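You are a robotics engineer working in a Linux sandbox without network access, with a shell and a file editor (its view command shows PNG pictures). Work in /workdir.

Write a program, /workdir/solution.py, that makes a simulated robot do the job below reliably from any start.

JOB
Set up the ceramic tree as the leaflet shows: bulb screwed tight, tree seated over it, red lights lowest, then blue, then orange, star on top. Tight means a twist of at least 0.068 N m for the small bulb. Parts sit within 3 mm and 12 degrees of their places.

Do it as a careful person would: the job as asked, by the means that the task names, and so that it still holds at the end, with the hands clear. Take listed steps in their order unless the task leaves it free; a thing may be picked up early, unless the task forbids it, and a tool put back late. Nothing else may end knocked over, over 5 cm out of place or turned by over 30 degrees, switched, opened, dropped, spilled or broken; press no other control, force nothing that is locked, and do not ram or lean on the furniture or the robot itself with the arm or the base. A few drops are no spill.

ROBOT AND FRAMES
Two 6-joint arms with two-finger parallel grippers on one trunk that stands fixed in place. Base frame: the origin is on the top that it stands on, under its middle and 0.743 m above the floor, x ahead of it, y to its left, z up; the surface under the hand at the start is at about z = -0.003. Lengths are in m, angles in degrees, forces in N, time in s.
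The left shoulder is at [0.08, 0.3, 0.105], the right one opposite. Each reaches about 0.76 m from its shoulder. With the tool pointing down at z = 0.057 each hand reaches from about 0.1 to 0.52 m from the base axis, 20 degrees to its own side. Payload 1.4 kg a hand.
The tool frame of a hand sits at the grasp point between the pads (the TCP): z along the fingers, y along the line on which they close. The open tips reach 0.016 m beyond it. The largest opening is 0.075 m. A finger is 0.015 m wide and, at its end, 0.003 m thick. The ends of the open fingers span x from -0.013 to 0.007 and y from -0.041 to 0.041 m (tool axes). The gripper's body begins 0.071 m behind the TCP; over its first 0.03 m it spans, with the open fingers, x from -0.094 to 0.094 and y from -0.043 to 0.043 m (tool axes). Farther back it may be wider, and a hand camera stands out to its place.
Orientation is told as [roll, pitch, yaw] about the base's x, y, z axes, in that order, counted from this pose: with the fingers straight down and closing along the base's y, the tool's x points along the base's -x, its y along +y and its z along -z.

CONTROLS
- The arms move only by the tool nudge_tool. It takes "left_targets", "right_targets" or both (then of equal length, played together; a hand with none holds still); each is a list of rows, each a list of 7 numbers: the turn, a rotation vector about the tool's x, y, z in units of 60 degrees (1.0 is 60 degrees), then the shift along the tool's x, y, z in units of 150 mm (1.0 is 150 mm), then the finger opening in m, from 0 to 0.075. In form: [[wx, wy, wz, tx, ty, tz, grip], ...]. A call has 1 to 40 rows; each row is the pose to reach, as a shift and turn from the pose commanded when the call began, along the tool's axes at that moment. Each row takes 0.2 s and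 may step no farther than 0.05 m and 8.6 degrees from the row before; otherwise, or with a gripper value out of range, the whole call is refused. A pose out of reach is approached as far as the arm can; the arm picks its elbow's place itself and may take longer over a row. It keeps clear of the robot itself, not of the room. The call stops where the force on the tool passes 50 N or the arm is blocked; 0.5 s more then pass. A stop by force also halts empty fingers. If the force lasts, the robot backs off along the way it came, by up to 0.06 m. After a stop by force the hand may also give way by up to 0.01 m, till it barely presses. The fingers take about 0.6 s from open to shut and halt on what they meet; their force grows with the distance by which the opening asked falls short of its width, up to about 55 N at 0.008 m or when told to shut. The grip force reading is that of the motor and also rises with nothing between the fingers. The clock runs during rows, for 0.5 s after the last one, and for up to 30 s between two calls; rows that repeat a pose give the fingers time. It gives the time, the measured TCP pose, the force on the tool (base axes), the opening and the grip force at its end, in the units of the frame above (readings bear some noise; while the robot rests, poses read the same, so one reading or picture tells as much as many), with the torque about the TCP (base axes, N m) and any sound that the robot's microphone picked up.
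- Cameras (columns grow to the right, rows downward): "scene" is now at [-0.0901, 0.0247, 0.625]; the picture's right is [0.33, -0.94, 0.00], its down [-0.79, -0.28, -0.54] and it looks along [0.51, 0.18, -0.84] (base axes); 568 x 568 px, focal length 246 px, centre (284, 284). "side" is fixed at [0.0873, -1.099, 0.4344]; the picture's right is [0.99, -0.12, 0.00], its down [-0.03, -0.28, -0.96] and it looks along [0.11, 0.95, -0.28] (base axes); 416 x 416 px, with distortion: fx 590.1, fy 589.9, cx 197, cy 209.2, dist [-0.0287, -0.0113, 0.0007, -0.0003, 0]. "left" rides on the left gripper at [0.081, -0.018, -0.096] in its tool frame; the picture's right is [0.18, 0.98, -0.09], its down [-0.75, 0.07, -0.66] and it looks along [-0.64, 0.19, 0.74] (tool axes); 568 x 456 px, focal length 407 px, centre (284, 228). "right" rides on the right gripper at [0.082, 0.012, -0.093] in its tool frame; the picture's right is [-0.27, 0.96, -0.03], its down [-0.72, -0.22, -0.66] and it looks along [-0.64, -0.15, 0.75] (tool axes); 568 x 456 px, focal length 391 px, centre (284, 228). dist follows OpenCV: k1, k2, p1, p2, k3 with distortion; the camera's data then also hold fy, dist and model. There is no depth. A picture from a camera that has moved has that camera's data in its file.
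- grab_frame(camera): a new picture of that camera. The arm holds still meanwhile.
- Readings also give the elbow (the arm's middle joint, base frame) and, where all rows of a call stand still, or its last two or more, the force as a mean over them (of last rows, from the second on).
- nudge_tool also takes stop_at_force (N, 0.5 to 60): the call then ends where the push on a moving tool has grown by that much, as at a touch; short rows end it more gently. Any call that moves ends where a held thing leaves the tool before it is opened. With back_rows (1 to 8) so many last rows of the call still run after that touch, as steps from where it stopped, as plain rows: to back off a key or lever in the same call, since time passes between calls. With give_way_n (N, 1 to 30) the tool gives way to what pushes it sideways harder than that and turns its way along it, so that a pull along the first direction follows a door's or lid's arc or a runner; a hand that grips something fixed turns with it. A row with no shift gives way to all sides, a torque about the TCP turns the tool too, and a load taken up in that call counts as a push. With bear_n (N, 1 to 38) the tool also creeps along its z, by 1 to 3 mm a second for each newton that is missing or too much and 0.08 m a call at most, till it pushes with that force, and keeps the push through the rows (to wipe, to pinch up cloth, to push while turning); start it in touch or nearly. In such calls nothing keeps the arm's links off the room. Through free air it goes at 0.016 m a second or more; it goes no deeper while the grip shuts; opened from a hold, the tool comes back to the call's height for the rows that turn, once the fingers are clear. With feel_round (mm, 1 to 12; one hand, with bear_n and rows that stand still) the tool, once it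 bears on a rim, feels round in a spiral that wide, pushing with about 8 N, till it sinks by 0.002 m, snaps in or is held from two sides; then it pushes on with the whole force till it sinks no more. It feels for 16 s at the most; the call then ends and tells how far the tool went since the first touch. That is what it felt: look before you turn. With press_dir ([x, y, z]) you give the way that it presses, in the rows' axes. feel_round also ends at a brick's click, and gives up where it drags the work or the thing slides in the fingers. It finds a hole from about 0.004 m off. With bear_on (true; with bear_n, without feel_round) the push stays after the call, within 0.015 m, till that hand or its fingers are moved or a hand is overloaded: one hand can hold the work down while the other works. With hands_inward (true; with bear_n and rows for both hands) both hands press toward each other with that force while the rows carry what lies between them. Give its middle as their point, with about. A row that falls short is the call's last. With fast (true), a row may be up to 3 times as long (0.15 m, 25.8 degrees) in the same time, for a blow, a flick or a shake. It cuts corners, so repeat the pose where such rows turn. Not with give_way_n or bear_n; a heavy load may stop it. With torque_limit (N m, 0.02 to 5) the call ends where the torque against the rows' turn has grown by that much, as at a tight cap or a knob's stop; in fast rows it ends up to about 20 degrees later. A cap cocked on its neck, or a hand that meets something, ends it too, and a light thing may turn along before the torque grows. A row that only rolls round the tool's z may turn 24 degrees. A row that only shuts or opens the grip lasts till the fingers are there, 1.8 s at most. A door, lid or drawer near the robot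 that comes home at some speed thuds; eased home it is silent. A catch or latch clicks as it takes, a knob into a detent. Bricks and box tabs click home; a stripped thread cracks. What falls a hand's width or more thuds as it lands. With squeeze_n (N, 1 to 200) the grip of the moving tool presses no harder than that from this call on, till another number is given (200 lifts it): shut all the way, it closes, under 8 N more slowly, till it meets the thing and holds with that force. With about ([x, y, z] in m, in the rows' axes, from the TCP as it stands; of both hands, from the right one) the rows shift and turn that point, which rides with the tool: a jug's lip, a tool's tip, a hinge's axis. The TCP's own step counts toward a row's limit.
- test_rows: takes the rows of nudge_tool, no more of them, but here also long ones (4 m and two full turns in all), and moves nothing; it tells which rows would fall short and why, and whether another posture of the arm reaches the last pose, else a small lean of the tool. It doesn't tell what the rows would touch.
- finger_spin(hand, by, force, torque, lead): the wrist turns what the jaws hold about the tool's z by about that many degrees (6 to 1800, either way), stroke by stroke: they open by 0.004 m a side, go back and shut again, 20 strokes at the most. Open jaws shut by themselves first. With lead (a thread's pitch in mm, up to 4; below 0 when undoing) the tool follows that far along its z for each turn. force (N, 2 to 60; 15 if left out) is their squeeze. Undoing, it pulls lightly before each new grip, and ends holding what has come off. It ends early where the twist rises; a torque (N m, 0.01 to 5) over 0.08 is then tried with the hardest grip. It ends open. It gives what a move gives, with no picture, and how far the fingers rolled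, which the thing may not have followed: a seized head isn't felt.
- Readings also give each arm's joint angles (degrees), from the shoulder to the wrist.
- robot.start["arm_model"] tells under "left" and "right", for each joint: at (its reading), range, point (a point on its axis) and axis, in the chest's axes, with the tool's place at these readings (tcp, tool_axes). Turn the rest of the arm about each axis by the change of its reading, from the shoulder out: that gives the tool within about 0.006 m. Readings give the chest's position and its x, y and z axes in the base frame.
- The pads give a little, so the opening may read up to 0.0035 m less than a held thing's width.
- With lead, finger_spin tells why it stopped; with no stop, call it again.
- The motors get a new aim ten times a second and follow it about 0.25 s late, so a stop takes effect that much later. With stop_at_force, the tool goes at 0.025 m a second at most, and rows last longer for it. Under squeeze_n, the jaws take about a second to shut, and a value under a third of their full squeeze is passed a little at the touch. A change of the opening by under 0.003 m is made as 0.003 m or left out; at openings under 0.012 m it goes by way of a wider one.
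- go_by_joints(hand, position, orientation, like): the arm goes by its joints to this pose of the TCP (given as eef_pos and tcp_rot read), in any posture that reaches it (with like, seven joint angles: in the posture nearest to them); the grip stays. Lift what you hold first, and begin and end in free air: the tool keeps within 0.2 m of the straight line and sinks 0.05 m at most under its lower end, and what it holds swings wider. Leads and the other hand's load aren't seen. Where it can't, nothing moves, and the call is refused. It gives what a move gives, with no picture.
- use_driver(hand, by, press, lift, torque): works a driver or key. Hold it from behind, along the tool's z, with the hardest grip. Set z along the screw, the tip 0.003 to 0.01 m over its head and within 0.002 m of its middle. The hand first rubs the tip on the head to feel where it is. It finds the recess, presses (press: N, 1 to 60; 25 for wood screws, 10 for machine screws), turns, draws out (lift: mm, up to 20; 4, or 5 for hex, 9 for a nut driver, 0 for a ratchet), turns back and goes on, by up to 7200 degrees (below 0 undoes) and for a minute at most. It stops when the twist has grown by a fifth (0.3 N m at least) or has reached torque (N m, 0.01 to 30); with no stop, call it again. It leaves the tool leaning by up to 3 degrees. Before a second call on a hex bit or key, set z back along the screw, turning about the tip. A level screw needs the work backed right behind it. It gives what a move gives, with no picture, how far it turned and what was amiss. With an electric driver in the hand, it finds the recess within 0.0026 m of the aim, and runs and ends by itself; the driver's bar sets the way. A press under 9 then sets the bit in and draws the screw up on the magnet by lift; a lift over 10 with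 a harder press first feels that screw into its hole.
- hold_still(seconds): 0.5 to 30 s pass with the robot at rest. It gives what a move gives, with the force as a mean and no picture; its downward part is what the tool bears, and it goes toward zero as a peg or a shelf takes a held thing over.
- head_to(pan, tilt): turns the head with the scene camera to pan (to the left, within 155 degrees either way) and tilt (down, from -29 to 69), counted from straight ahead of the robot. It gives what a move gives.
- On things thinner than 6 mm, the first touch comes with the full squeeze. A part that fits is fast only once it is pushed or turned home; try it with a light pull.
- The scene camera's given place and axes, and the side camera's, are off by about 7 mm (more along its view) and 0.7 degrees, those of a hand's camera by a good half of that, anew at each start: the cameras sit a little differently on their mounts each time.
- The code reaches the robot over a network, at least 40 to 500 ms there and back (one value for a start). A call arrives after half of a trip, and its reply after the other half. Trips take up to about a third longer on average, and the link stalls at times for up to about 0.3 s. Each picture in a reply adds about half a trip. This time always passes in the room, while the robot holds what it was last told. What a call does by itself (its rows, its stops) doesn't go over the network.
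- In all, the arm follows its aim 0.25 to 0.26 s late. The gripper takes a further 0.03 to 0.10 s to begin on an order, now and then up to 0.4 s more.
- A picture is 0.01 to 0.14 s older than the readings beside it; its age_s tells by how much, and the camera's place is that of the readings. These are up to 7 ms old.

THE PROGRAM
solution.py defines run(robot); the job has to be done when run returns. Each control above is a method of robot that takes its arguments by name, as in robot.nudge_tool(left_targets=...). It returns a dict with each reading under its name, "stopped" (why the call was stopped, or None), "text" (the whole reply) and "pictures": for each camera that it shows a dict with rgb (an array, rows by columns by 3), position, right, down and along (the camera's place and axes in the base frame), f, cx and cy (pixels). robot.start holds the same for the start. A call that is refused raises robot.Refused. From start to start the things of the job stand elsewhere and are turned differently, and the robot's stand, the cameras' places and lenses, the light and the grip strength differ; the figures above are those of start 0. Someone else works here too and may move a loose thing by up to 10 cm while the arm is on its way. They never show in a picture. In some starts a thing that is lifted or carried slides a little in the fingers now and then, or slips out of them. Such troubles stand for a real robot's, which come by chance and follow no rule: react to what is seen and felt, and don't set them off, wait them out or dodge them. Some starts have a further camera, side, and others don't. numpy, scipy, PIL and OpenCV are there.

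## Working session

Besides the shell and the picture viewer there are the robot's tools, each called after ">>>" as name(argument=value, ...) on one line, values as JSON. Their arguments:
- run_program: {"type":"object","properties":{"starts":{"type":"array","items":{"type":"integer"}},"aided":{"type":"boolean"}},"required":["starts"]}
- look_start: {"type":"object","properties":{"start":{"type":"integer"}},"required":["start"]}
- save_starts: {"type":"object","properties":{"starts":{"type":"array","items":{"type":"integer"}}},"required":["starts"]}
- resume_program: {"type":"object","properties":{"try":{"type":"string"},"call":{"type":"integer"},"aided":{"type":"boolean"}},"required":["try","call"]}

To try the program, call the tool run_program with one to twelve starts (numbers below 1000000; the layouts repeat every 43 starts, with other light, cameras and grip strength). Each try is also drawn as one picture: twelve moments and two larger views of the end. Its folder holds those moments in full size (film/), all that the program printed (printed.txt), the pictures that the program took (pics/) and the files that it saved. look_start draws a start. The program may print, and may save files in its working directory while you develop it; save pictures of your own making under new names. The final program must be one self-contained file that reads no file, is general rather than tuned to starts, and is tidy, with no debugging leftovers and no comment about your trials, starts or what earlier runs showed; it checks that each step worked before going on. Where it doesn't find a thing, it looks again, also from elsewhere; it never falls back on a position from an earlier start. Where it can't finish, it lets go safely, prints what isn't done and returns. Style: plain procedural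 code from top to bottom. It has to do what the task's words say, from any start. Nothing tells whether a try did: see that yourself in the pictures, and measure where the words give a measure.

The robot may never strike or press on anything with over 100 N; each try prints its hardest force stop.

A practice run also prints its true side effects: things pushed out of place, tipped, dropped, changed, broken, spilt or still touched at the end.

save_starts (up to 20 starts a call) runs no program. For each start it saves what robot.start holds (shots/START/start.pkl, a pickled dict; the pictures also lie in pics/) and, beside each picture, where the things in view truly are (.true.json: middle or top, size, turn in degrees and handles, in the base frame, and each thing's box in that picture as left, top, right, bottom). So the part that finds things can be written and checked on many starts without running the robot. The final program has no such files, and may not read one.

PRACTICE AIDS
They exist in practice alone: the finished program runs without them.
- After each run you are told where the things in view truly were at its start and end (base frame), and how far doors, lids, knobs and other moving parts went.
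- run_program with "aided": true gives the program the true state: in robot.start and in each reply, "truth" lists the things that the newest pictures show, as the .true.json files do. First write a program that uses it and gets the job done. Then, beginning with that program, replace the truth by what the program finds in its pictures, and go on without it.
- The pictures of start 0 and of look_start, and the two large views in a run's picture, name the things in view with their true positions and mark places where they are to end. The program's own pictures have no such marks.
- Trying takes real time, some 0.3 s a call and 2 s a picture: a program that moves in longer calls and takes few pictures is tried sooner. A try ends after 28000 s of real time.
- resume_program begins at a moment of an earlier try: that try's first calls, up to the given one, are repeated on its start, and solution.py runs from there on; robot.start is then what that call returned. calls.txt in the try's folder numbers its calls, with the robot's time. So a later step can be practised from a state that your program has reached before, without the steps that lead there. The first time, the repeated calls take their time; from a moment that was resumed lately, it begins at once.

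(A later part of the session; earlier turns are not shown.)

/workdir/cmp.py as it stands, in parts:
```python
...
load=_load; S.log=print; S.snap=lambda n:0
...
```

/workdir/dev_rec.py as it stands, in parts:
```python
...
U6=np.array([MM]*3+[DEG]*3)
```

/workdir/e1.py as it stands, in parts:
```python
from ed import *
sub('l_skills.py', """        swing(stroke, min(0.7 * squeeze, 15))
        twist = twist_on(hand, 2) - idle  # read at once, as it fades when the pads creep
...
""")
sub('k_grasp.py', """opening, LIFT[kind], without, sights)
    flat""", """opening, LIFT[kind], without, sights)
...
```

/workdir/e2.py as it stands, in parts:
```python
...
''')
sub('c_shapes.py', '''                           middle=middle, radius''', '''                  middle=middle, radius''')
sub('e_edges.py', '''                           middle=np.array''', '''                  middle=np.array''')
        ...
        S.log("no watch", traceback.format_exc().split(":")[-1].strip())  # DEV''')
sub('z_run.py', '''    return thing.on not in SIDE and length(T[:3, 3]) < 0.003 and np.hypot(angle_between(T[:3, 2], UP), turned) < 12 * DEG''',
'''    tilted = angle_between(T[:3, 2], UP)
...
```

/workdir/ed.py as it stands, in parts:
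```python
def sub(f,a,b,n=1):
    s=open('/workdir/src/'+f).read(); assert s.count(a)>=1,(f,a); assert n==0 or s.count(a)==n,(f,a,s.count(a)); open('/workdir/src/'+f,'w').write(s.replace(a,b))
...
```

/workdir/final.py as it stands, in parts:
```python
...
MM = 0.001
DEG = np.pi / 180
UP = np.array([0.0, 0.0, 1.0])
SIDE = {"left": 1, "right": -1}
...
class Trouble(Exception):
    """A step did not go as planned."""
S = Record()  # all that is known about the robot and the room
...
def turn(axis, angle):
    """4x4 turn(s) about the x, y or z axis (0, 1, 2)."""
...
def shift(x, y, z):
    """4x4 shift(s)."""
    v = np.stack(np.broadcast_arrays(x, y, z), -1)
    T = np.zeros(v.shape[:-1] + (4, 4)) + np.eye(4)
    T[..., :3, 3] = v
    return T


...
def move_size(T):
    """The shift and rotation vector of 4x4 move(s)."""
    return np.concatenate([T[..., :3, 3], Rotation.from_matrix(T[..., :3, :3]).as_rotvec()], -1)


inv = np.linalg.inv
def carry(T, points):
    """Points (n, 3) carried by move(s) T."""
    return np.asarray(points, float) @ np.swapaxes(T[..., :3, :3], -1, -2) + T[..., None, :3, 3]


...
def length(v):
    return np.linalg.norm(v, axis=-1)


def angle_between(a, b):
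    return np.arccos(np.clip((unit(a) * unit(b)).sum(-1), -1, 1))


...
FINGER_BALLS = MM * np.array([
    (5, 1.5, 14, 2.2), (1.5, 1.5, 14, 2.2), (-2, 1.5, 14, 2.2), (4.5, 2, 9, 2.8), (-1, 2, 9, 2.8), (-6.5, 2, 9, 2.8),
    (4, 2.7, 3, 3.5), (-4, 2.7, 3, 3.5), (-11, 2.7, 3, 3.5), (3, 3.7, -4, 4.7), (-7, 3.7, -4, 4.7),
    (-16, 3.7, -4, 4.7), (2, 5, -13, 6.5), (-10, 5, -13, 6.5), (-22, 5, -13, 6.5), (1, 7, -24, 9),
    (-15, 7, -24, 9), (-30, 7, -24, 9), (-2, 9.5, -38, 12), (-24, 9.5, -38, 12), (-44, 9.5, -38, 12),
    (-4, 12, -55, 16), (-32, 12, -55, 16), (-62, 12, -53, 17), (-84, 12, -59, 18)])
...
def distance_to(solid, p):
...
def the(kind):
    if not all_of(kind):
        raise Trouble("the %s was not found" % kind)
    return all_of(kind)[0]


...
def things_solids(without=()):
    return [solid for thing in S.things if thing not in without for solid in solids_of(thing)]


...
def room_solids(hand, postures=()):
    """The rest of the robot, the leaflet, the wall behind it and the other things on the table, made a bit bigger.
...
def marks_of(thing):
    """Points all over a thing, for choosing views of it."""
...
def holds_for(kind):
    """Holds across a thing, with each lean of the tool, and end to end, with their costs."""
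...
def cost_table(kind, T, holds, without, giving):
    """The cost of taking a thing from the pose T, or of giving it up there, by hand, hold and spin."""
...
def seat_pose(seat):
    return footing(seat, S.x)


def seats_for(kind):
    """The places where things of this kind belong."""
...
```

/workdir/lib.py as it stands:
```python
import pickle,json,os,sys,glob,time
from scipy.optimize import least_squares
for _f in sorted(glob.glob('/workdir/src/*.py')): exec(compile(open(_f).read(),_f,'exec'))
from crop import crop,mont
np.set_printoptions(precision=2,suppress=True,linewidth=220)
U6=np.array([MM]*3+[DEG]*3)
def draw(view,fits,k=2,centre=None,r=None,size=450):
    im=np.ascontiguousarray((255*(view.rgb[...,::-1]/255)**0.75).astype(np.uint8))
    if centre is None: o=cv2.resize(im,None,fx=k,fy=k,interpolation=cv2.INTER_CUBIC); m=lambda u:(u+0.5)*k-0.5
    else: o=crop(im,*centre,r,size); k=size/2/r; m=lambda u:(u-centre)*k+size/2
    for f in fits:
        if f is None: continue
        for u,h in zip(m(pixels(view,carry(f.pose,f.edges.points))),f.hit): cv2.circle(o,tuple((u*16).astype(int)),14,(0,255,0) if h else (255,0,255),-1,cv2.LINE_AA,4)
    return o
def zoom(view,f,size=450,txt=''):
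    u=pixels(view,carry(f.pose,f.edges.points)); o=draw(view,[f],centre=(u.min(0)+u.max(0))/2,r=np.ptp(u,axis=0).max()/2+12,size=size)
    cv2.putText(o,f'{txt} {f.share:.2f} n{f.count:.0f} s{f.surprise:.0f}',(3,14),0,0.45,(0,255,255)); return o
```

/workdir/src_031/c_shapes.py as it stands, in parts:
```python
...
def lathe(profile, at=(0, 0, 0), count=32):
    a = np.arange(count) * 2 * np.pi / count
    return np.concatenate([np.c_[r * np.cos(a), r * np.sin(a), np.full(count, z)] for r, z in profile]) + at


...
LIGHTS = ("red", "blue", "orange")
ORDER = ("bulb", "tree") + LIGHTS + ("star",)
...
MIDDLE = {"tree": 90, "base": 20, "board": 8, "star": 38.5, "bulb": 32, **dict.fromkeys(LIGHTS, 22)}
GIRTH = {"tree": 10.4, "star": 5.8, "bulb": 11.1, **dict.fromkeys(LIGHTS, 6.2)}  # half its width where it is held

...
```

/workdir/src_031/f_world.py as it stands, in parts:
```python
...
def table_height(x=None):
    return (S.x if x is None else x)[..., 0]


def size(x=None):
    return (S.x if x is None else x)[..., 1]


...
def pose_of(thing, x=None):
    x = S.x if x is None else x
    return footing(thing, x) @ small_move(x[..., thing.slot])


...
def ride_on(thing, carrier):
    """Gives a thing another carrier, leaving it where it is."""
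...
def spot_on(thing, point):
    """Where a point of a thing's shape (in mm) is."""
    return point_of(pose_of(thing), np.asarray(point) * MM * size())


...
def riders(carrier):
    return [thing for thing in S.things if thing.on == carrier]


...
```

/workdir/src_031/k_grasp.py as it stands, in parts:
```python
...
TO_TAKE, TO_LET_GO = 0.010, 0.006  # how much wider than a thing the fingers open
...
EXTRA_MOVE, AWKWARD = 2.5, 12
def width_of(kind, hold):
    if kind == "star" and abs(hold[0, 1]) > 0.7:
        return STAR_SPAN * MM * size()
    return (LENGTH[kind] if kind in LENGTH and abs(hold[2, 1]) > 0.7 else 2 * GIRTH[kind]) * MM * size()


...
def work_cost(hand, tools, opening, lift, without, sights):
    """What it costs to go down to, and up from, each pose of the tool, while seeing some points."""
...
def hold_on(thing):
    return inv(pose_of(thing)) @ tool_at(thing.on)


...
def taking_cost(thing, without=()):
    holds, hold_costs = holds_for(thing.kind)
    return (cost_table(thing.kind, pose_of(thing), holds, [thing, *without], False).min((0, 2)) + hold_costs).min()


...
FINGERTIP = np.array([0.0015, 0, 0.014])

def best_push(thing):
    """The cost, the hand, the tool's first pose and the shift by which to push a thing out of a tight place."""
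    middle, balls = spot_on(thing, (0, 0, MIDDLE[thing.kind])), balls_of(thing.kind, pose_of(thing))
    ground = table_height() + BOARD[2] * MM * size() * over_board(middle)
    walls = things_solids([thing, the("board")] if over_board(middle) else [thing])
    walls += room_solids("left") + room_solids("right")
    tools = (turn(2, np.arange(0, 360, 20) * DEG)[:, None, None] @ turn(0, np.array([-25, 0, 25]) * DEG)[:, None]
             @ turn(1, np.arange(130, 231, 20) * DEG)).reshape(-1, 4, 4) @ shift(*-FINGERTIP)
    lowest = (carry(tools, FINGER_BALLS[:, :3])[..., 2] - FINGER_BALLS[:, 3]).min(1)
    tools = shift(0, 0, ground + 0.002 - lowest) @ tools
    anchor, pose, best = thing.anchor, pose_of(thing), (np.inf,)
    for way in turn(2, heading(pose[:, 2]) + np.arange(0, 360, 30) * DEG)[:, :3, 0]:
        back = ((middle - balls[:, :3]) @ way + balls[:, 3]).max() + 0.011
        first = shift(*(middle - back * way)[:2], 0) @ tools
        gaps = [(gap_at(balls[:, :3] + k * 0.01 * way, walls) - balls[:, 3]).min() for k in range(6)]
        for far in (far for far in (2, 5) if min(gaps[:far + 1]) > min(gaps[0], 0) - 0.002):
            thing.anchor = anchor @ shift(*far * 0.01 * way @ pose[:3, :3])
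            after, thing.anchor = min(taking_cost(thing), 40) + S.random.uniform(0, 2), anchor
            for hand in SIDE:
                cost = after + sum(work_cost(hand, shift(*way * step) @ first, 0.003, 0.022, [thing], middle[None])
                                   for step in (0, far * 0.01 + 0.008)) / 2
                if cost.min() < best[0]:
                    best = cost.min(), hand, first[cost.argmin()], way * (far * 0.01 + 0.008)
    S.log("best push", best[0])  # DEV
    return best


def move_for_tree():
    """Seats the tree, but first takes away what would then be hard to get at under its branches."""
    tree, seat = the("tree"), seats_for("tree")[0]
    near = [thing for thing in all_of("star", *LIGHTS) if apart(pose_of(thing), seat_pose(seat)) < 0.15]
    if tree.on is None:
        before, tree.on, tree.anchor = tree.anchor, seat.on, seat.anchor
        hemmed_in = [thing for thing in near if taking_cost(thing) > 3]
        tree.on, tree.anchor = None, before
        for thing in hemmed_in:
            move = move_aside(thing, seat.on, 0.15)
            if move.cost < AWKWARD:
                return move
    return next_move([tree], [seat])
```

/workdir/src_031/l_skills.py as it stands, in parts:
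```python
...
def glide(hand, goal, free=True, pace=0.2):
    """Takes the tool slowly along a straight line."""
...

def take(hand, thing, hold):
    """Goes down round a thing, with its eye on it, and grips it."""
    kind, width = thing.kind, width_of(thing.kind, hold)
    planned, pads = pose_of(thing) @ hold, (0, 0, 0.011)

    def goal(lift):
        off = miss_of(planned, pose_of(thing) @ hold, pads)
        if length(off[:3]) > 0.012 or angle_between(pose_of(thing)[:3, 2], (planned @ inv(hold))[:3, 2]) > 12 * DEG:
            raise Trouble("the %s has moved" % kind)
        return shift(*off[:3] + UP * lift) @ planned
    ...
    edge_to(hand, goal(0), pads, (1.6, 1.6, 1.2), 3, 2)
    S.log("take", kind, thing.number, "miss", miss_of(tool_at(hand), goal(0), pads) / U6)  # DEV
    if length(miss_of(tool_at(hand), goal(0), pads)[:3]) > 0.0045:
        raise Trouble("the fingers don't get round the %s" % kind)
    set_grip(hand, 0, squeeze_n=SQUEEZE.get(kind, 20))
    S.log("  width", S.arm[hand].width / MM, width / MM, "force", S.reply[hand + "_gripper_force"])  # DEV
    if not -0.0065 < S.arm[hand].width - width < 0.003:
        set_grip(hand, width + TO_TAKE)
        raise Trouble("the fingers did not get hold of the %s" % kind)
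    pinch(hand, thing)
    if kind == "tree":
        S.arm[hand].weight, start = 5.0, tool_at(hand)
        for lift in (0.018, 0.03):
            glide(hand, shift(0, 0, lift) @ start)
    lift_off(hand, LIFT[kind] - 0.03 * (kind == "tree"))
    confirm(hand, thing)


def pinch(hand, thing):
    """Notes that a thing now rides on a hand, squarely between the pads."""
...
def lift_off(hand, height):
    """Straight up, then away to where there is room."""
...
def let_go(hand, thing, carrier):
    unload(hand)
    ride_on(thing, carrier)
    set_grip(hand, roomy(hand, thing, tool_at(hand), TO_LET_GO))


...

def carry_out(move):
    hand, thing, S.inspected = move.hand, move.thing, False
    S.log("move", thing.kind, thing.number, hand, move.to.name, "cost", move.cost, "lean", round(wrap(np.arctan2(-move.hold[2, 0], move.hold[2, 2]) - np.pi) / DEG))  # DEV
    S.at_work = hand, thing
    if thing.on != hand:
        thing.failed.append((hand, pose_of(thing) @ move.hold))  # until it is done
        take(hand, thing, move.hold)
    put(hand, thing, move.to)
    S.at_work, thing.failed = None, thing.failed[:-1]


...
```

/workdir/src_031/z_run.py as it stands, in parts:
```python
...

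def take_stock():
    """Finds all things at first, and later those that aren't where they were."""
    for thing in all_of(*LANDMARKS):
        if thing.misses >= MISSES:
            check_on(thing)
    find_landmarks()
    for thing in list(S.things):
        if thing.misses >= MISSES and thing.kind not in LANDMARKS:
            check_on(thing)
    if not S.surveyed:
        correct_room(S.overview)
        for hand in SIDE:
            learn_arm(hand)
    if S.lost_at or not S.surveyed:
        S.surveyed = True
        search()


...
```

View /workdir/runs/032_start180/film.png

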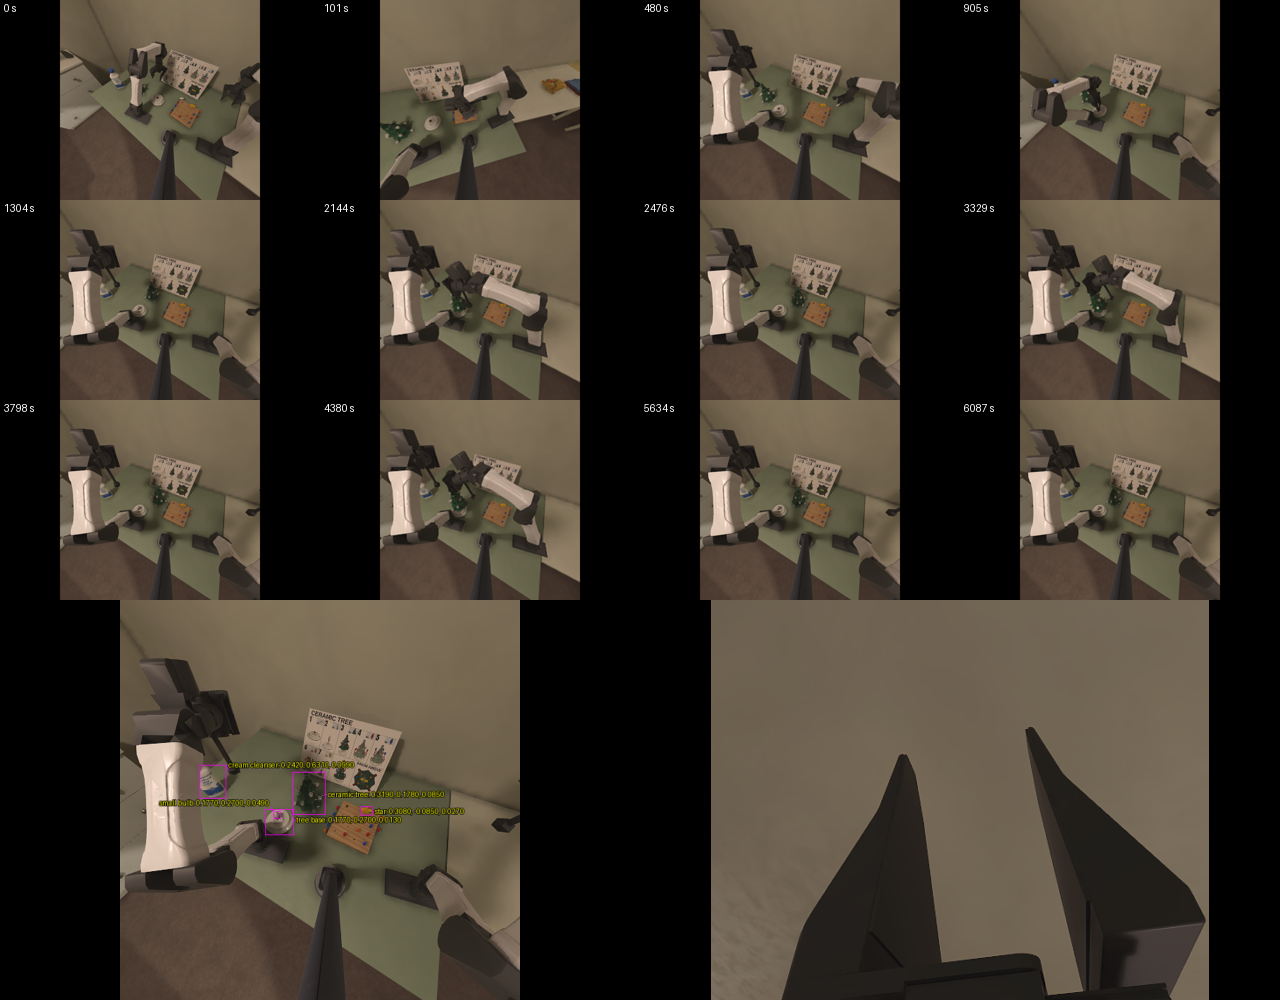

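```bash
cd /workdir && grep -v -E 'SNAP| pull |found |stroke|     \[' runs/032_start180/log.txt | sed -n 50,80p | cut -c1-170; tail -1 runs/032_start180/log.txt; ls runs/032_start180/snap* | head -12 | xargs -n1 basename | tr '\n' ' '; cat > site.py_ <<'E'
E
rm site.py_; cat > sitemap.py <<'E'
from cmp import *
load('runs/032_start180/snap_0272.pkl')
base,tree=the('base'),the('tree'); seat=seats_for('tree')[0]; tree.on,tree.anchor=seat.on,seat.anchor
wo=[t for t in S.things if t not in (base,tree)]
def site():
    out=[]
    for kind in ('tree','red','blue'):
        holds,hc=holds_for(kind)
        out.append([ (cost_table(kind,seat_pose(s),holds,wo+[tree]*(kind=='tree'),True).min((0,2))+hc).min() for s in seats_for(kind)])
    return out
if sys.argv[1]=='s':
  for ang in (-17,-50,10):
    for r in (0.102,0.125,0.145,0.165,0.185):
        for yaw in (27,72):
            base.anchor=shift(0.08+r*np.cos(ang*DEG),0.3+r*np.sin(ang*DEG),0)@turn(2,yaw*DEG); S.x[base.slot]=0; t0=time.time()
            print(ang,r,yaw,*[np.array(c).round(1) for c in site()],'%.1fs'%(time.time()-t0),flush=True)
else:
  for d,n in (('032_start180','0272'),('031_start113','0242')):
    load(f'runs/{d}/snap_{n}.pkl'); base,tree=the('base'),the('tree'); seat=seats_for('tree')[0]; tree.on,tree.anchor=seat.on,seat.anchor; S.x[tree.slot]=0
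    wo=[t for t in S.things if t not in (base,tree)]
    for r in (0.065,0.085,0.105,0.125):
        for yaw in (0,22,45,67):
            base.anchor=shift(0,0,-S.leaflet[2,3])@S.leaflet@shift(-r,0,0)@turn(2,yaw*DEG); S.x[base.slot]=0
            print((base.anchor[:2,3]/MM).round(),r,yaw,*[np.array(c).round(1) for c in site()],flush=True)
E
(python sitemap.py s > scratch/sm0.txt 2>&1 & python sitemap.py l > scratch/sm1.txt 2>&1; wait); cat scratch/sm0.txt scratch/sm1.txt
```

```text
632 1087s p160 settle base left 27
635 1097s p161 settle base left 26
635 1097s p161 move tree 1 left None cost 6.7 lean -30
644 1112s p165 take tree 1 miss [-0.2,-0.3,-0.1,0.2,-0.8,0.4]
645 1115s p165   width 21.3 21 force 50.2
646 1117s p165 !! nudge_tool stopped in row 8 (left hand): the held thing left the tool; the commanded pose is now the measured one left joints allow a turn about the too
648 1119s p165 TROUBLE the left hand was stopped
652 1126s p165 lost tree 1
655 1129s p166 find_big tree 0.6 [295.1,441.0]
657 1136s p167 settle tree left 25
660 1144s p168 settle tree left 25
660 1144s p168 move tree 1 left None cost 7.59 lean -30
670 1158s p172 take tree 1 miss [-0.1,0.1,-0.8,0.1,-0.5,-0.5]
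671 1160s p172   width 21.5 21 force 50.2
684 1181s p176   bring tree 8 [-0.5,1.2,-1.1] slip [0.4,0.4,0.2,0.1,-0.1,-0.5] [2.0,-0.1,-1.6] 3.09
686 1184s p177   bring tree 0 [-0.9,0.3,-0.3] slip [0.2,0.2,0.2,0.0,-0.0,-0.4] [2.6,0.0,-1.5] 3.09
692 1192s p179 put tree [0.2,0.5,-0.8,-0.2,0.2,-0.5]
692 1192s p179 move tree 1 right ('tree', 0) cost 3.3 lean -60
707 1216s p183 take tree 1 miss [-0.2,1.7,1.2,1.3,0.1,0.4]
708 1217s p183   width 21.5 21 force 50.7
717 1233s p186 no watch no free way for the left arm
721 1244s p187   bring tree 60 [-13.2,2.9,-1.1] slip [-0.2,0.3,-0.3,0.1,0.1,-0.7] [1.0,-3.4,-4.9] 3.4
725 1249s p188   bring tree 60 [-13.0,2.8,-1.3] slip [-0.2,0.3,-0.3,0.1,0.1,-0.7] [2.5,-3.8,-5.6] 3.4
729 1254s p189   bring tree 60 [-13.0,3.7,-1.8] slip [-0.2,0.3,-0.3,0.1,0.1,-0.7] [1.1,-1.1,-3.7] 3.4
733 1258s p190   bring tree 60 [-12.4,3.4,-1.8] slip [-0.2,0.3,-0.3,0.1,0.1,-0.7] [1.9,-2.0,-4.7] 3.4
737 1263s p191   bring tree 60 [-12.6,3.3,-1.9] slip [-0.2,0.3,-0.3,0.1,0.1,-0.7] [1.3,0.0,-3.7] 3.4
737 1263s p191 RIM 0
745 1273s p194 TROUBLE the tree is not seen where it was
747 1280s p194 put aside tree [363.7,214.3,171.0] 1.07
753 1295s p194 lost tree 1
757 1303s p195 find_big tree 0.63 [365.0,215.1]
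3916 6087s p1204 size 1.007 table -8.4 real 6755 cpu 556
snap_0016.pkl snap_0096.pkl snap_0126.pkl snap_0134.pkl snap_0158.pkl snap_0166.pkl snap_0188.pkl snap_0226.pkl snap_0272.pkl snap_0630.pkl snap_0648.pkl snap_0692.pkl -17 0.102 27 [1.7] [0.8 inf 0.9 0.8] [0.6 6.9 3.4 0.9] 1.8s
-17 0.102 72 [1.7] [3.3 3.  0.9 0.8] [1.  inf 0.9 0.5] 1.6s
-17 0.125 27 [1.7] [0.8 inf 0.9 0.8] [0.5 1.7 0.9 0.8] 1.7s
-17 0.125 72 [1.7] [1.9 1.9 0.8 0.8] [0.8 inf 0.6 0.5] 1.9s
-17 0.145 27 [1.] [0.8 inf 0.8 0.8] [0.5 1.5 0.9 0.5] 2.0s
-17 0.145 72 [1.] [1.9 1.  0.8 0.8] [ 0.7 52.8  0.6  0.5] 1.9s
-17 0.165 27 [0.7] [ 0.8 43.9  0.8  0.8] [0.5 1.3 0.9 0.5] 1.9s
-17 0.165 72 [0.7] [1.  0.8 0.8 0.8] [0.6 5.7 0.5 0.5] 1.9s
-17 0.185 27 [0.7] [0.8 3.8 0.8 0.8] [0.5 0.9 0.8 0.5] 2.0s
-17 0.185 72 [0.7] [0.9 0.8 0.8 0.8] [0.5 1.2 0.5 0.5] 2.0s
-50 0.102 27 [1.] [2.3 inf 0.9 0.8] [0.8 inf 1.1 0.5] 1.8s
-50 0.102 72 [1.] [inf 4.1 0.8 0.8] [1.7 inf 0.9 0.5] 1.8s
-50 0.125 27 [1.] [2.  inf 0.9 0.8] [0.6 inf 0.9 0.5] 2.0s
-50 0.125 72 [1.] [inf 0.9 0.8 0.8] [ 1.5 38.1  0.8  0.5] 2.0s
-50 0.145 27 [1.] [ 1.  89.8  0.8  0.8] [0.6 6.  0.7 0.5] 1.9s
-50 0.145 72 [1.] [4.5 0.8 0.8 0.8] [1.3 2.3 0.5 0.5] 2.1s
-50 0.165 27 [0.8] [0.8 2.4 0.8 0.8] [0.5 3.9 0.6 0.5] 2.0s
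-50 0.165 72 [0.8] [2.9 0.8 0.8 0.8] [1.  1.2 0.5 0.5] 2.1s
-50 0.185 27 [0.7] [0.8 0.8 0.8 0.8] [0.5 1.8 0.5 0.5] 2.1s
-50 0.185 72 [0.7] [1.9 0.8 0.8 0.8] [0.8 0.9 0.5 0.5] 2.0s
10 0.102 27 [3.9] [0.8 inf 0.9 0.8] [0.5 1.5 inf 0.9] 1.5s
10 0.102 72 [3.9] [2.2 inf 0.9 0.8] [0.7 inf 0.9 0.5] 1.6s
10 0.125 27 [3.9] [0.8 7.7 0.8 0.8] [0.5 1.3 inf 0.6] 1.6s
10 0.125 72 [4.] [0.8 inf 0.9 0.8] [ 0.6 23.2  0.9  0.5] 1.6s
10 0.145 27 [1.] [0.8 3.  0.8 0.8] [0.5 1.  1.5 0.5] 1.7s
10 0.145 72 [1.] [ 0.8 27.   0.8  0.8] [0.5 3.8 0.8 0.5] 1.6s
10 0.165 27 [0.7] [0.8 2.  0.8 0.8] [0.5 0.8 1.  0.5] 1.7s
10 0.165 72 [0.7] [0.8 2.4 0.8 0.8] [0.5 1.7 0.7 0.5] 1.7s
10 0.185 27 [0.7] [0.8 1.9 0.8 0.8] [0.5 0.7 1.  0.5] 1.8s
10 0.185 72 [0.7] [0.8 1.5 0.8 0.8] [0.5 1.  0.6 0.5] 1.7s
[403. 105.] 0.065 0 [0.6] [1.5 0.9 0.8 1.3] [23.2  0.8  0.9  0.9]
[403. 105.] 0.065 22 [0.6] [ 0.8  0.9  0.9 27.1] [2.9 0.9 0.5 0.9]
[403. 105.] 0.065 45 [0.6] [0.9 0.9 0.9 inf] [1.1 0.9 0.8 0.9]
[403. 105.] 0.065 67 [0.6] [ 0.9  0.8  0.9 24.5] [0.8 0.9 0.9 1.2]
[384. 109.] 0.085 0 [0.5] [0.9 0.9 0.8 1.1] [1.2 0.7 0.9 0.7]
[384. 109.] 0.085 22 [0.5] [0.8 0.9 0.9 3.7] [1.2 0.9 0.5 0.8]
[384. 109.] 0.085 45 [0.5] [ 0.9  0.9  0.9 81.4] [1.1 0.9 0.6 0.9]
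[384. 109.] 0.085 67 [0.5] [0.9 0.8 0.9 3.2] [0.7 0.9 0.7 1. ]
[364. 113.] 0.105 0 [0.4] [0.8 0.9 0.8 1. ] [0.8 0.7 0.8 0.7]
[364. 113.] 0.105 22 [0.4] [0.8 0.9 0.9 2.6] [0.9 0.9 0.5 0.7]
[364. 113.] 0.105 45 [0.4] [ 0.9  0.9  0.9 22.6] [0.9 0.9 0.5 0.7]
[364. 113.] 0.105 67 [0.4] [0.9 0.8 0.9 1.9] [0.6 0.9 0.7 0.7]
[345. 118.] 0.125 0 [0.4] [0.8 0.9 0.8 1. ] [0.7 0.7 0.8 0.7]
[345. 118.] 0.125 22 [0.4] [0.8 0.9 0.9 1.4] [0.7 0.9 0.5 0.7]
[345. 118.] 0.125 45 [0.4] [0.9 0.9 0.9 3. ] [0.7 0.9 0.5 0.7]
[345. 118.] 0.125 67 [0.4] [0.9 0.8 0.9 0.9] [0.5 0.9 0.7 0.7]
Traceback (most recent call last):
  File "/workdir/sitemap.py", line 19, in <module>
    load(f'runs/{d}/snap_{n}.pkl'); base,tree=the('base'),the('tree'); seat=seats_for('tree')[0]; tree.on,tree.anchor=seat.on,seat.anchor; S.x[tree.slot]=0
    ~~~~^^^^^^^^^^^^^^^^^^^^^^^^^^
  File "<string>", line 45, in _load
FileNotFoundError: [Errno 2] No such file or directory: 'runs/031_start113/snap_0242.pkl'
```

```bash
cd /workdir && sed -n 1,215p src/f_world.py; cat src/g_move.py | sed -n '/^def edge_to/,/^$/p;/^def set_grip/,/^$/p'; sed -n '/^def travel/,/^$/p;/^def park(/,/^$/p' src/i_look.py
```

```text
# ---------------------------------------------------------------- what is where
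# One Kalman filter holds the faults of the arms and cameras, the table's height, the size of the set
# and the pose of each thing. Every outline that is found in a picture improves all of them.

LANDMARKS = ("base", "tree", "board")
AWAY = shift(-5, 0, 0)
DRIFT = np.array([0.12, 0.1, 0.1, 0.15, 0.15, 0.2]) * DEG  # joint faults that change with the posture


def new_unknowns(spread, mean=0.0):
    slot = len(S.x) + np.arange(len(spread))
    S.x = np.r_[S.x, np.zeros(len(spread)) + mean]
    S.P = np.pad(S.P, (0, len(spread)))
    S.P[slot, slot] = np.square(spread)
    return slot


def with_changes():
    """The unknowns, followed by copies with each one changed a little."""
    return S.x + 1e-6 * np.eye(len(S.x) + 1, len(S.x), -1)


def pose_slopes(poses):
    """How a pose, worked out for with_changes(), moves in its own frame with each unknown."""
    return move_size(inv(poses[0]) @ poses[1:]).T / 1e-6


def learn(slopes, told, pull):
    """Takes in a measurement, given as its information matrix and that times its miss."""
    gain = S.P @ slopes.T @ inv(np.eye(len(told)) + told @ slopes @ S.P @ slopes.T)
    S.x = S.x + gain @ pull
    S.P = S.P - gain @ told @ slopes @ S.P
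    S.P = (S.P + S.P.T) / 2


def assume_zero(values, spread):
    """Takes in that some values, worked out for with_changes(), are about zero."""
    told = np.eye(values.shape[1]) / np.square(spread)
    learn((values[1:] - values[0]).T / 1e-6, told, -told @ values[0])


def table_height(x=None):
    return (S.x if x is None else x)[..., 0]


def size(x=None):
    return (S.x if x is None else x)[..., 1]


def joint_faults(hand, q, x):
    """How far the joints truly are from their readings q."""
    arm, load = S.arm[hand], joint_loads(q, S.arm[hand].weight)
    return (x[..., arm.offset] + x[..., arm.drift] + x[..., arm.gain] * q + x[..., arm.sag] * load
            + x[..., arm.hang] * np.tanh(load / 0.1) + x[..., arm.play] * arm.last_way)


def links(hand, q, x=None):
    """The true frames of the links and the TCP at joint readings q."""
    x = S.x if x is None else x
    return plain_links(shift(*shoulder(hand)) @ small_move(x[..., S.arm[hand].foot]), q + joint_faults(hand, q, x))


def tool_at(hand, q=None, x=None):
    return links(hand, S.arm[hand].joints if q is None else q, x)[-1]


def joints_for(hand, T):
    """The joint readings at which the TCP truly has pose(s) T."""
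    true = q = plain_joints(shift(*shoulder(hand)) @ small_move(S.x[S.arm[hand].foot]), T)
    for _ in range(3):
        q = true - joint_faults(hand, q, S.x)
    return q


def joint_room(hand, q):
    """How far the arm is from a joint's end, from having its wrist over the shoulder, and from being stretched.

    The more an arm's readings are off, the sooner they become unreliable as it stretches."""
    fore, pitch = q[..., 1] + q[..., 2], q[..., 1] + q[..., 2] + q[..., 3]
    out = 0.02 + 0.264 * np.sin(q[..., 1]) - 0.06 * np.cos(fore) + 0.245 * np.sin(fore) + 0.074 * np.sin(pitch)
    x, y = S.x[S.arm[hand].foot[:2]]
    stretched = np.clip(13 + 2.3 * np.abs(x * np.cos(q[..., 0]) + y * np.sin(q[..., 0])) / MM, 28, 56) * DEG
    room = np.minimum(np.minimum(q - LOWEST, HIGHEST - q).min(-1), q[..., 2] - stretched)
    return np.nan_to_num(np.minimum(np.minimum(room, pitch - 20 * DEG), 4 * (out - 0.06)), nan=-1.0)


def mount_of(hand, x=None):
    """The hand camera's pose in the tool's frame."""
    return S.arm[hand].bracket @ small_move((S.x if x is None else x)[..., S.arm[hand].mount])


def camera_at(camera, x=None):
    if camera in SIDE:
        return tool_at(camera, x=x) @ mount_of(camera, x)
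    return S.head @ small_move((S.x if x is None else x)[..., S.head_fault])


def footing(thing, x):
    """A thing, or a seat for one, rides on the table (None), on a hand, or on another thing."""
    if thing.on is None:
        return shift(0, 0, table_height(x)) @ thing.anchor
    if thing.on in SIDE:
        return tool_at(thing.on, x=x) @ thing.anchor
    return pose_of(thing.on, x) @ scaled(thing.anchor, size(x))


def pose_of(thing, x=None):
    x = S.x if x is None else x
    return footing(thing, x) @ small_move(x[..., thing.slot])


def tie(slot, poses):
    """Makes six unknowns stand for the doubt about a pose that was worked out for with_changes()."""
    slopes = pose_slopes(poses)
    S.x[slot] = 0
    S.P[slot] = slopes @ S.P
    S.P[:, slot] = S.P @ slopes.T


def ride_on(thing, carrier):
    """Gives a thing another carrier, leaving it where it is."""
    x = with_changes()
    poses = pose_of(thing, x)
    thing.on, thing.anchor = carrier, np.eye(4)
    thing.anchor = scaled(inv(footing(thing, S.x)) @ poses[0], 1 / size() if carrier in S.things else 1)
    tie(thing.slot, inv(footing(thing, x)) @ poses)


def spot_on(thing, point):
    """Where a point of a thing's shape (in mm) is."""
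    return point_of(pose_of(thing), np.asarray(point) * MM * size())


def set_pose(thing, on, anchor, doubt):
    thing.on, thing.anchor = on, anchor
    S.x[thing.slot] = S.P[thing.slot] = S.P[:, thing.slot] = 0
    unsettle(thing, doubt)


def unsettle(thing, doubt):
    S.P[np.ix_(thing.slot, thing.slot)] += doubt


def free_slot():
    slot = S.spare_slots.pop() if S.spare_slots else new_unknowns(np.zeros(6))
    S.x[slot] = S.P[slot] = S.P[:, slot] = 0
    return slot


def new_thing(kind, on, anchor, doubt):
    thing = Record(kind=kind, slot=free_slot(), sure=True, checked=True,
                   misses=0, backing=0.0,  # pictures against its place, and the evidence for its way round
                   tries=0, failed=[], missed=[])  # mishaps, and the grips that failed to take it or to seat it
    thing.number = next(S.numbers)  # DEV
    set_pose(thing, on, anchor, doubt)
    S.things.append(thing)
    return thing


def forget(thing):
    """The base, board and tree are only put far away, with all that is on them, till they are found again."""
    if thing.kind in LANDMARKS:
        set_pose(thing, None, AWAY @ turn(2, heading(pose_of(thing)[:, 0])), 0.0)
    else:
        S.things.remove(thing)
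        S.spare_slots.append(thing.slot)


def is_away(thing):
    return length(pose_of(thing)[:3, 3]) > 2


def riders(carrier):
    return [thing for thing in S.things if thing.on == carrier]


def all_of(*kinds):
    return [thing for thing in S.things if thing.kind in kinds]


def the(kind):
    if not all_of(kind):
        raise Trouble("the %s was not found" % kind)
    return all_of(kind)[0]


def told_tool_pose(reply, hand):
    T = shift(*reply[hand + "_eef_pos"])
    T[:3, :3] = Rotation.from_euler("xyz", reply[hand + "_tcp_rot"], degrees=True).as_matrix() * (-1, 1, -1)
    return T


def told_camera_pose(picture):
    T = shift(*picture["position"])
    T[:3, :3] = Rotation.from_matrix(np.array([picture[axis] for axis in ("right", "down", "along")]).T).as_matrix()
    return T


def begin_arm(hand, start):
    T = told_tool_pose(start, hand)
    S.arm[hand] = Record(
        aim=T, joints=plain_joints(shift(*shoulder(hand)), T), last_way=np.zeros(6),
        usual_lag=np.ones((2, 6)), lag=np.ones((2, 6)), weight=0.0, busy=[],
        grip=0.075, opening=start[hand + "_gripper_width"], view=make_view(start["pictures"][hand]),
        bracket=inv(T) @ told_camera_pose(start["pictures"][hand]),
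        offset=new_unknowns(np.array([1, 1, 1.5, 2, 1.5, 1.5]) * DEG),
        drift=new_unknowns(DRIFT), gain=new_unknowns(np.full(6, 0.004)),
        sag=new_unknowns(np.array([0, 0.06, 0.12, 0.3, 0.4, 0]) * DEG, np.array([0, 0.03, 0.06, 0.38, 0.35, 0]) * DEG),
        hang=new_unknowns(np.full(6, 0.15 * DEG), 0.12 * DEG),
        play=new_unknowns(np.full(6, 0.08 * DEG), -np.array([0.1, 0.04, 0.02, 0.03, 0.04, 0.13]) * DEG),
        foot=new_unknowns([12 * MM, 8 * MM, 6 * MM, 0.4 * DEG, 0.8 * DEG, 0.7 * DEG], [0, 0, 0, 0, -0.8 * DEG, 0]),
        mount=new_unknowns([3 * MM, 3 * MM, 6 * MM, 0.3 * DEG, 0.3 * DEG, 0.3 * DEG]))
    for swing in (0, -50 * DEG * SIDE[hand]):
        q = np.array([swing, 25 * DEG, 90 * DEG, 65 * DEG, 0, 0])
def edge_to(hand, goal, point, within, degrees, tries, force=np.inf):
    """Brings a point of the tool to within (x, y, z) mm of its place, using the joints that do so most surely.

def travel(hand, goal):
    """Takes the arm to a posture, round whatever is in the way; the other arm, if it is idle, goes aside first."""
    arm = S.arm[hand]
    if not joint_room(hand, goal) > -2 * DEG:
        raise Trouble("the %s hand can't reach" % hand)
    if not S.arm[OTHER[hand]].busy and not is_parked(OTHER[hand]):
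        arm.busy = [arm.joints]
        try:
            park(OTHER[hand])
        finally:
            arm.busy = []
    solids = all_solids(hand, [S.arm[OTHER[hand]].joints])
    way = find_way(hand, arm.joints, goal, solids, max(arm.opening, arm.grip), load_of(hand))
    if not follow(hand, way[1:], pace=0.4 if arm.weight else 0.6 if riders(hand) else 0.9, still=2):
        raise Trouble("the %s arm was stopped on its way" % hand)
    if not arm.weight and (np.abs(pull_of(hand)) > 3.5 * friction(hand, arm.joints)).any():
        S.log("pull", pull_of(hand) / DEG)  # DEV
        reset_aim(hand)

def park(hand):
    if not is_parked(hand):
        travel(hand, parked(hand))
```

```bash
cd /workdir && cat mk.sh && sed -n 28,75p dev_rec.py && cat > e5.py <<'E'
from ed import sub
sub('c_shapes.py','''GIRTH = {"tree": 10.4, "star": 5.8, "bulb": 11.1, **dict.fromkeys(LIGHTS, 6.2)}  # half its width where it is held''',
'''# Half of each thing's width where it is held.
GIRTH = {"tree": 10.4, "base": 22, "star": 5.8, "bulb": 11.1, **dict.fromkeys(LIGHTS, 6.2)}''')
sub('f_world.py','''def unsettle(thing, doubt):''','''@contextlib.contextmanager
def supposing(thing, T):
    """Lets a thing count as having the pose T for a while."""
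    before = thing.on, thing.anchor, S.x[thing.slot]
    thing.on, thing.anchor, S.x[thing.slot] = None, shift(0, 0, -table_height()) @ T, 0
    try:
        yield
    finally:
        thing.on, thing.anchor, S.x[thing.slot] = before


def unsettle(thing, doubt):''')
sub('k_grasp.py','''def best_push(thing):''','''def ending_at(tools, height):
    """Poses of the tool, raised or lowered till the fingers end at this height."""
    lowest = (carry(tools, FINGER_BALLS[:, :3])[..., 2] - FINGER_BALLS[:, 3]).min(1)
    return shift(0, 0, height - lowest) @ tools


def best_push(thing):''')
sub('k_grasp.py','''    lowest = (carry(tools, FINGER_BALLS[:, :3])[..., 2] - FINGER_BALLS[:, 3]).min(1)
    tools = shift(0, 0, ground + 0.002 - lowest) @ tools
    anchor, pose, best = thing.anchor, pose_of(thing), (np.inf,)
''','''    tools, pose, best = ending_at(tools, ground + 0.002), pose_of(thing), (np.inf,)
''')
sub('k_grasp.py','''            thing.anchor = anchor @ shift(*far * 0.01 * way @ pose[:3, :3])
            after, thing.anchor = min(taking_cost(thing), 40) + S.random.uniform(0, 2), anchor
''','''            with supposing(thing, shift(*far * 0.01 * way) @ pose):
                after = min(taking_cost(thing), 40) + S.random.uniform(0, 2)
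''')
sub('k_grasp.py','''        before, tree.on, tree.anchor = tree.anchor, seat.on, seat.anchor
        hemmed_in = [thing for thing in near if taking_cost(thing) > 3]
        tree.on, tree.anchor = None, before
''','''        with supposing(tree, seat_pose(seat)):
            hemmed_in = [thing for thing in near if taking_cost(thing) > 3]
''')
sub('k_grasp.py','''def move_for_tree():''','''def site_cost(T):
    """What the most awkward of the tree's lower cups would cost, if the base had the pose T."""
    base, tree = the("base"), the("tree")
    holds, hold_costs = holds_for("red")
    others = [thing for thing in S.things if thing not in (base, tree)]
    with supposing(base, T), supposing(tree, seat_pose(seats_for("tree")[0])):
        return max((cost_table("red", seat_pose(seat), holds, others, True).min((0, 2)) + hold_costs).min()
                   for seat in seats_for("red") + seats_for("blue"))


def best_slide():
    """The hand, its hold and the new pose for a base that stands where some cup is hard to reach; else None."""
    base, pose = the("base"), pose_of(the("base"))
    least, best = site_cost(pose), None
    if least < AWKWARD:
        return None
    holds = turn(2, np.arange(4) * np.pi / 2)[:, None] @ turn(1, np.arange(150, 211, 15) * DEG) @ shift(*-FINGERTIP)
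    holds = ending_at(holds.reshape(-1, 4, 4), 30.3 * MM * size())  # on the square that keys the tree
    walls = things_solids([base] + riders(base)) + room_solids("left") + room_solids("right")
    ways = np.r_[np.zeros((1, 3)), lathe([(0.042, 0), (0.085, 0)], count=10)]
    for way, yaw in itertools.product(ways, (0, 20 * DEG, -20 * DEG)):
        upset = 2 * abs(yaw) + 1500 * length(way) ** 2  # it should stay as near as can be to where it stands
        gaps = np.array([distance_to(wall, spot_on(base, (0, 0, 8)) + np.linspace(0, way, 6)) for wall in walls])
        if upset > least or (gaps < np.minimum(gaps[:, :1] - 0.001, 0.066 * size())).any():
            continue
        goal = shift(*way) @ pose @ turn(2, yaw)
        after = site_cost(goal) + upset + 4 * angle_between(holds[:, :3, 2], -UP)
        for hand in SIDE:
            cost = after + sum(work_cost(hand, T @ holds, width_of("base", holds[0]) + TO_TAKE, 0.05, [base],
                                         marks_of(base)) for T in (pose, goal)) / 2
            if cost.min() < least:
                least, best = cost.min(), (hand, holds[cost.argmin()], goal)
    S.log("best slide", least, best and (best[0], move_size(inv(pose) @ best[2]) / U6, angle_between(best[1][:3, 2], -UP) / DEG))  # DEV
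    return best


def move_for_tree():''')
sub('l_skills.py','''def take(hand, thing, hold):
    """Goes down''','''def grip_at(hand, thing, hold):
    """Goes down''')
sub('l_skills.py','''        raise Trouble("the fingers did not get hold of the %s" % kind)
    pinch(hand, thing)
    if kind == "tree":''','''        raise Trouble("the fingers did not get hold of the %s" % kind)


def take(hand, thing, hold):
    """Grips a thing, lifts it, and checks that it has come along."""
    kind = thing.kind
    grip_at(hand, thing, hold)
    pinch(hand, thing)
    if kind == "tree":''')
sub('l_skills.py','''def carry_out(move):''','''def slide_base(hand, hold, goal):
    """Slides the base over the table to a new pose, which is then measured anew."""
    base = the("base")
    S.at_work, base.tries = (hand, base), base.tries + 1
    grip_at(hand, base, hold)
    ride_on(base, hand)
    try:
        glide(hand, goal @ hold_on(base), False, 0.06)
    finally:
        let_go(hand, base, None)
    base.sure = False
    lift_off(hand, 0.05)
    S.at_work = None


def carry_out(move):''')
sub('z_run.py','''    take_stock()
    for kind in ORDER:''','''    take_stock()
    slide = the("tree").on is None and the("base").tries < 5 and best_slide()
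    if slide:
        slide_base(*slide)
        return True
    for kind in ORDER:''')
E
python e5.py && grep -n 'def lathe' -A5 src/*.py && cat > why6.py <<'E'
from cmp import *
for spec in sys.argv[1:]:
    d,n=spec.split(':'); fs=sorted(glob.glob(f'runs/{d}/snap_*.pkl')); load(fs[int(n)]); t0=time.time()
    print(spec,pose_of(the('base'))[:2,3]/MM,'now',site_cost(pose_of(the('base'))))
    b=best_slide(); print('  ->',b and (b[2][:2,3]/MM,site_cost(b[2])),'%.0fs'%(time.time()-t0),flush=True)
E
python why6.py 032_start180:6 032_start180:9 031_start113:1 031_start156:1 031_start70:1
```

```text
#!/bin/bash
# mk.sh [max steps, snapshot paths...] : dev build
cd /workdir; cat src/*.py dev_rec.py > solution.py
if [ -n "$1" ]; then echo "STEPS_MAX=$1" >> solution.py; shift; echo "RESUME=[$(for p in "$@"; do echo -n "'/workdir/$p',"; done)]" >> solution.py; fi
[ -f dev_extra.py ] && cat dev_extra.py >> solution.py
python -c "import solution"
        if id(o) not in seen: seen[id(o)]=d={'__rec':1}; d.update({k:_plain(v,seen) for k,v in vars(o).items() if k not in ('robot','log','snap','fits','fit','dbg','numbers','reply','shown','drawn','spots','overview') or (k=='log' and o is not S)})
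        return seen[id(o)]
    if isinstance(o,dict): return {k:_plain(v,seen) for k,v in o.items()}
    if isinstance(o,(list,tuple)): return type(o)(_plain(v,seen) for v in o)
    return o
def _back(o,seen):
    if isinstance(o,dict) and '__rec' in o:
        if id(o) not in seen: seen[id(o)]=r=Record(); vars(r).update({k:_back(v,seen) for k,v in o.items() if k!='__rec'})
        return seen[id(o)]
    if isinstance(o,dict): return {k:_back(v,seen) for k,v in o.items()}
    if isinstance(o,(list,tuple)): return type(o)(_back(v,seen) for v in o)
    return o
def _snap(name):
    _log('SNAP',name); d=_plain(S,{})
    for a in d['arm'].values(): a['view']={**a['view'],'rgb':np.zeros(a['view']['rgb'].shape[:2]+(0,)),'log':None}
    pickle.dump(d,open('snap_%04d.pkl'%REC.n,'wb'))
def _load(path):
    vars(S).update(vars(_back(pickle.load(open(path,'rb')),{}))); S.numbers=itertools.count(1000); S.fits=[]; vars(S).setdefault('ghosts',[]); [(vars(t).setdefault('missed',[]),vars(t).setdefault('backing',0)) for t in S.things]; S.bottles=[b if isinstance(b,Record) else Record(foot=b,radius=.037) for b in S.bottles]
_take=take_picture; _LAST=[]
def _flush():
    if _LAST:
        v,n=_LAST.pop(); k=1.5; im=np.ascontiguousarray((255*(v.rgb[...,::-1]/255)**0.75).astype(np.uint8)); o=cv2.resize(im,None,fx=k,fy=k,interpolation=cv2.INTER_CUBIC)
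        for f in getattr(v,'drawn',{}).values():
            if f is not None:
                for u,h in zip((pixels(v,carry(f.pose,f.edges.points))+.5)*k-.5,f.hit): cv2.circle(o,tuple((np.clip(u,-99,2000)*16).astype(int).tolist()),12,(0,255,0) if h else (255,0,255),-1,cv2.LINE_AA,4)
        if v.camera=='scene':
            for b in S.bottles: cv2.polylines(o,[(pixels(v,carry(inv(v.pose),lathe([(b.radius+.02,z)],b.foot)))*k).astype(np.int32) for z in (0,.23)],True,(0,0,255),1)
            if S.leaflet is not None: cv2.polylines(o,[(pixels(v,carry(inv(v.pose)@S.leaflet,LEAFLET[0].corners))*k).astype(np.int32)],True,(255,255,0))
        if S.at_work and S.at_work[1] in S.things: t=S.at_work[1]; open('at.txt','a').write('%d %d %d\n'%(n,*np.clip(pixels(v,point_of(inv(v.pose),spot_on(t,(0,0,MIDDLE[t.kind]*.6)))),0,568)))
        cv2.putText(o,'%d %s'%(n,v.camera),(3,18),0,0.7,(0,255,255),2); cv2.imwrite('v%03d.jpg'%n,o,[1,88])
    S.fits=[]
def take_picture(camera):
    _flush(); v=_take(camera); v.drawn={}; _LAST.append((v,REC.pics)); return v
_track=track
def track(view,thing,*a,**k):
    r=_track(view,thing,*a,**k); d=getattr(view,'drawn',{}); old=d.get(thing.number)
    if thing.fit is not None and (old is None or thing.fit.share>old.share): d[thing.number]=thing.fit
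    return r
def _report():
    for t in S.things:
        T=pose_of(t); _log(' ',t.number,t.kind,spot_on(t,(0,0,{'star':30.8,'bulb':26.6,'tree':93.5,'base':21.5,'board':7.6}.get(t.kind,19.4)))/MM,'tilt %.0f yaw %.0f'%(angle_between(T[:3,2],UP)/DEG,heading(T[:,0] if T[2,2]>.7 else T[:,2])/DEG))
_run=run; _begin=begin; RESUME=None; STEPS_MAX=999
def run(robot):
    global REC,begin,get_ready
    REC=Rec(robot); S.fits=[]; S.log=_log; S.snap=_snap; t0=time.time(); open('log.txt','w').close(); REC.put(robot.start)
    if RESUME:
        def off(p): _load(p); return sum(np.abs(told_pose(h,S.arm[h].joints)[:3,3]-robot.start[h+'_eef_pos']).sum() for h in SIDE)
        path=min(RESUME,key=off)
src/c_shapes.py:5:def lathe(profile, at=(0, 0, 0), count=32):
src/c_shapes.py-6-    a = np.arange(count) * 2 * np.pi / count
src/c_shapes.py-7-    return np.concatenate([np.c_[r * np.cos(a), r * np.sin(a), np.full(count, z)] for r, z in profile]) + at
src/c_shapes.py-8-
src/c_shapes.py-9-
src/c_shapes.py-10-def oblong(half_x, half_y, z, count=1):
032_start180:6 [178.4  273.18] now inf
best slide 7.2824252292935965 ('left', array([ 19.39, -37.26,  -0.  ,   0.  ,   0.  , -20.  ]), np.float64(0.00011459665254114654))
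  -> (array([212.38, 248.49]), np.float64(3.700651883732107)) 36s
032_start180:9 [177.89 273.08] now inf
best slide 7.756779090327341 ('left', array([ 37.64, -18.63,  -0.1 ,   0.  ,   0.  , -20.  ]), np.float64(15.000000000427692))
  -> (array([219.89, 273.08]), np.float64(2.8273344487062526)) 36s
031_start113:1 [375.81 107.62] now 4.356680124453671
  -> None 4s
031_start156:1 [374.07 109.88] now 4.651491731796021
  -> None 4s
031_start70:1 [370.58 110.49] now 3.1972785750126667
  -> None 4s
```

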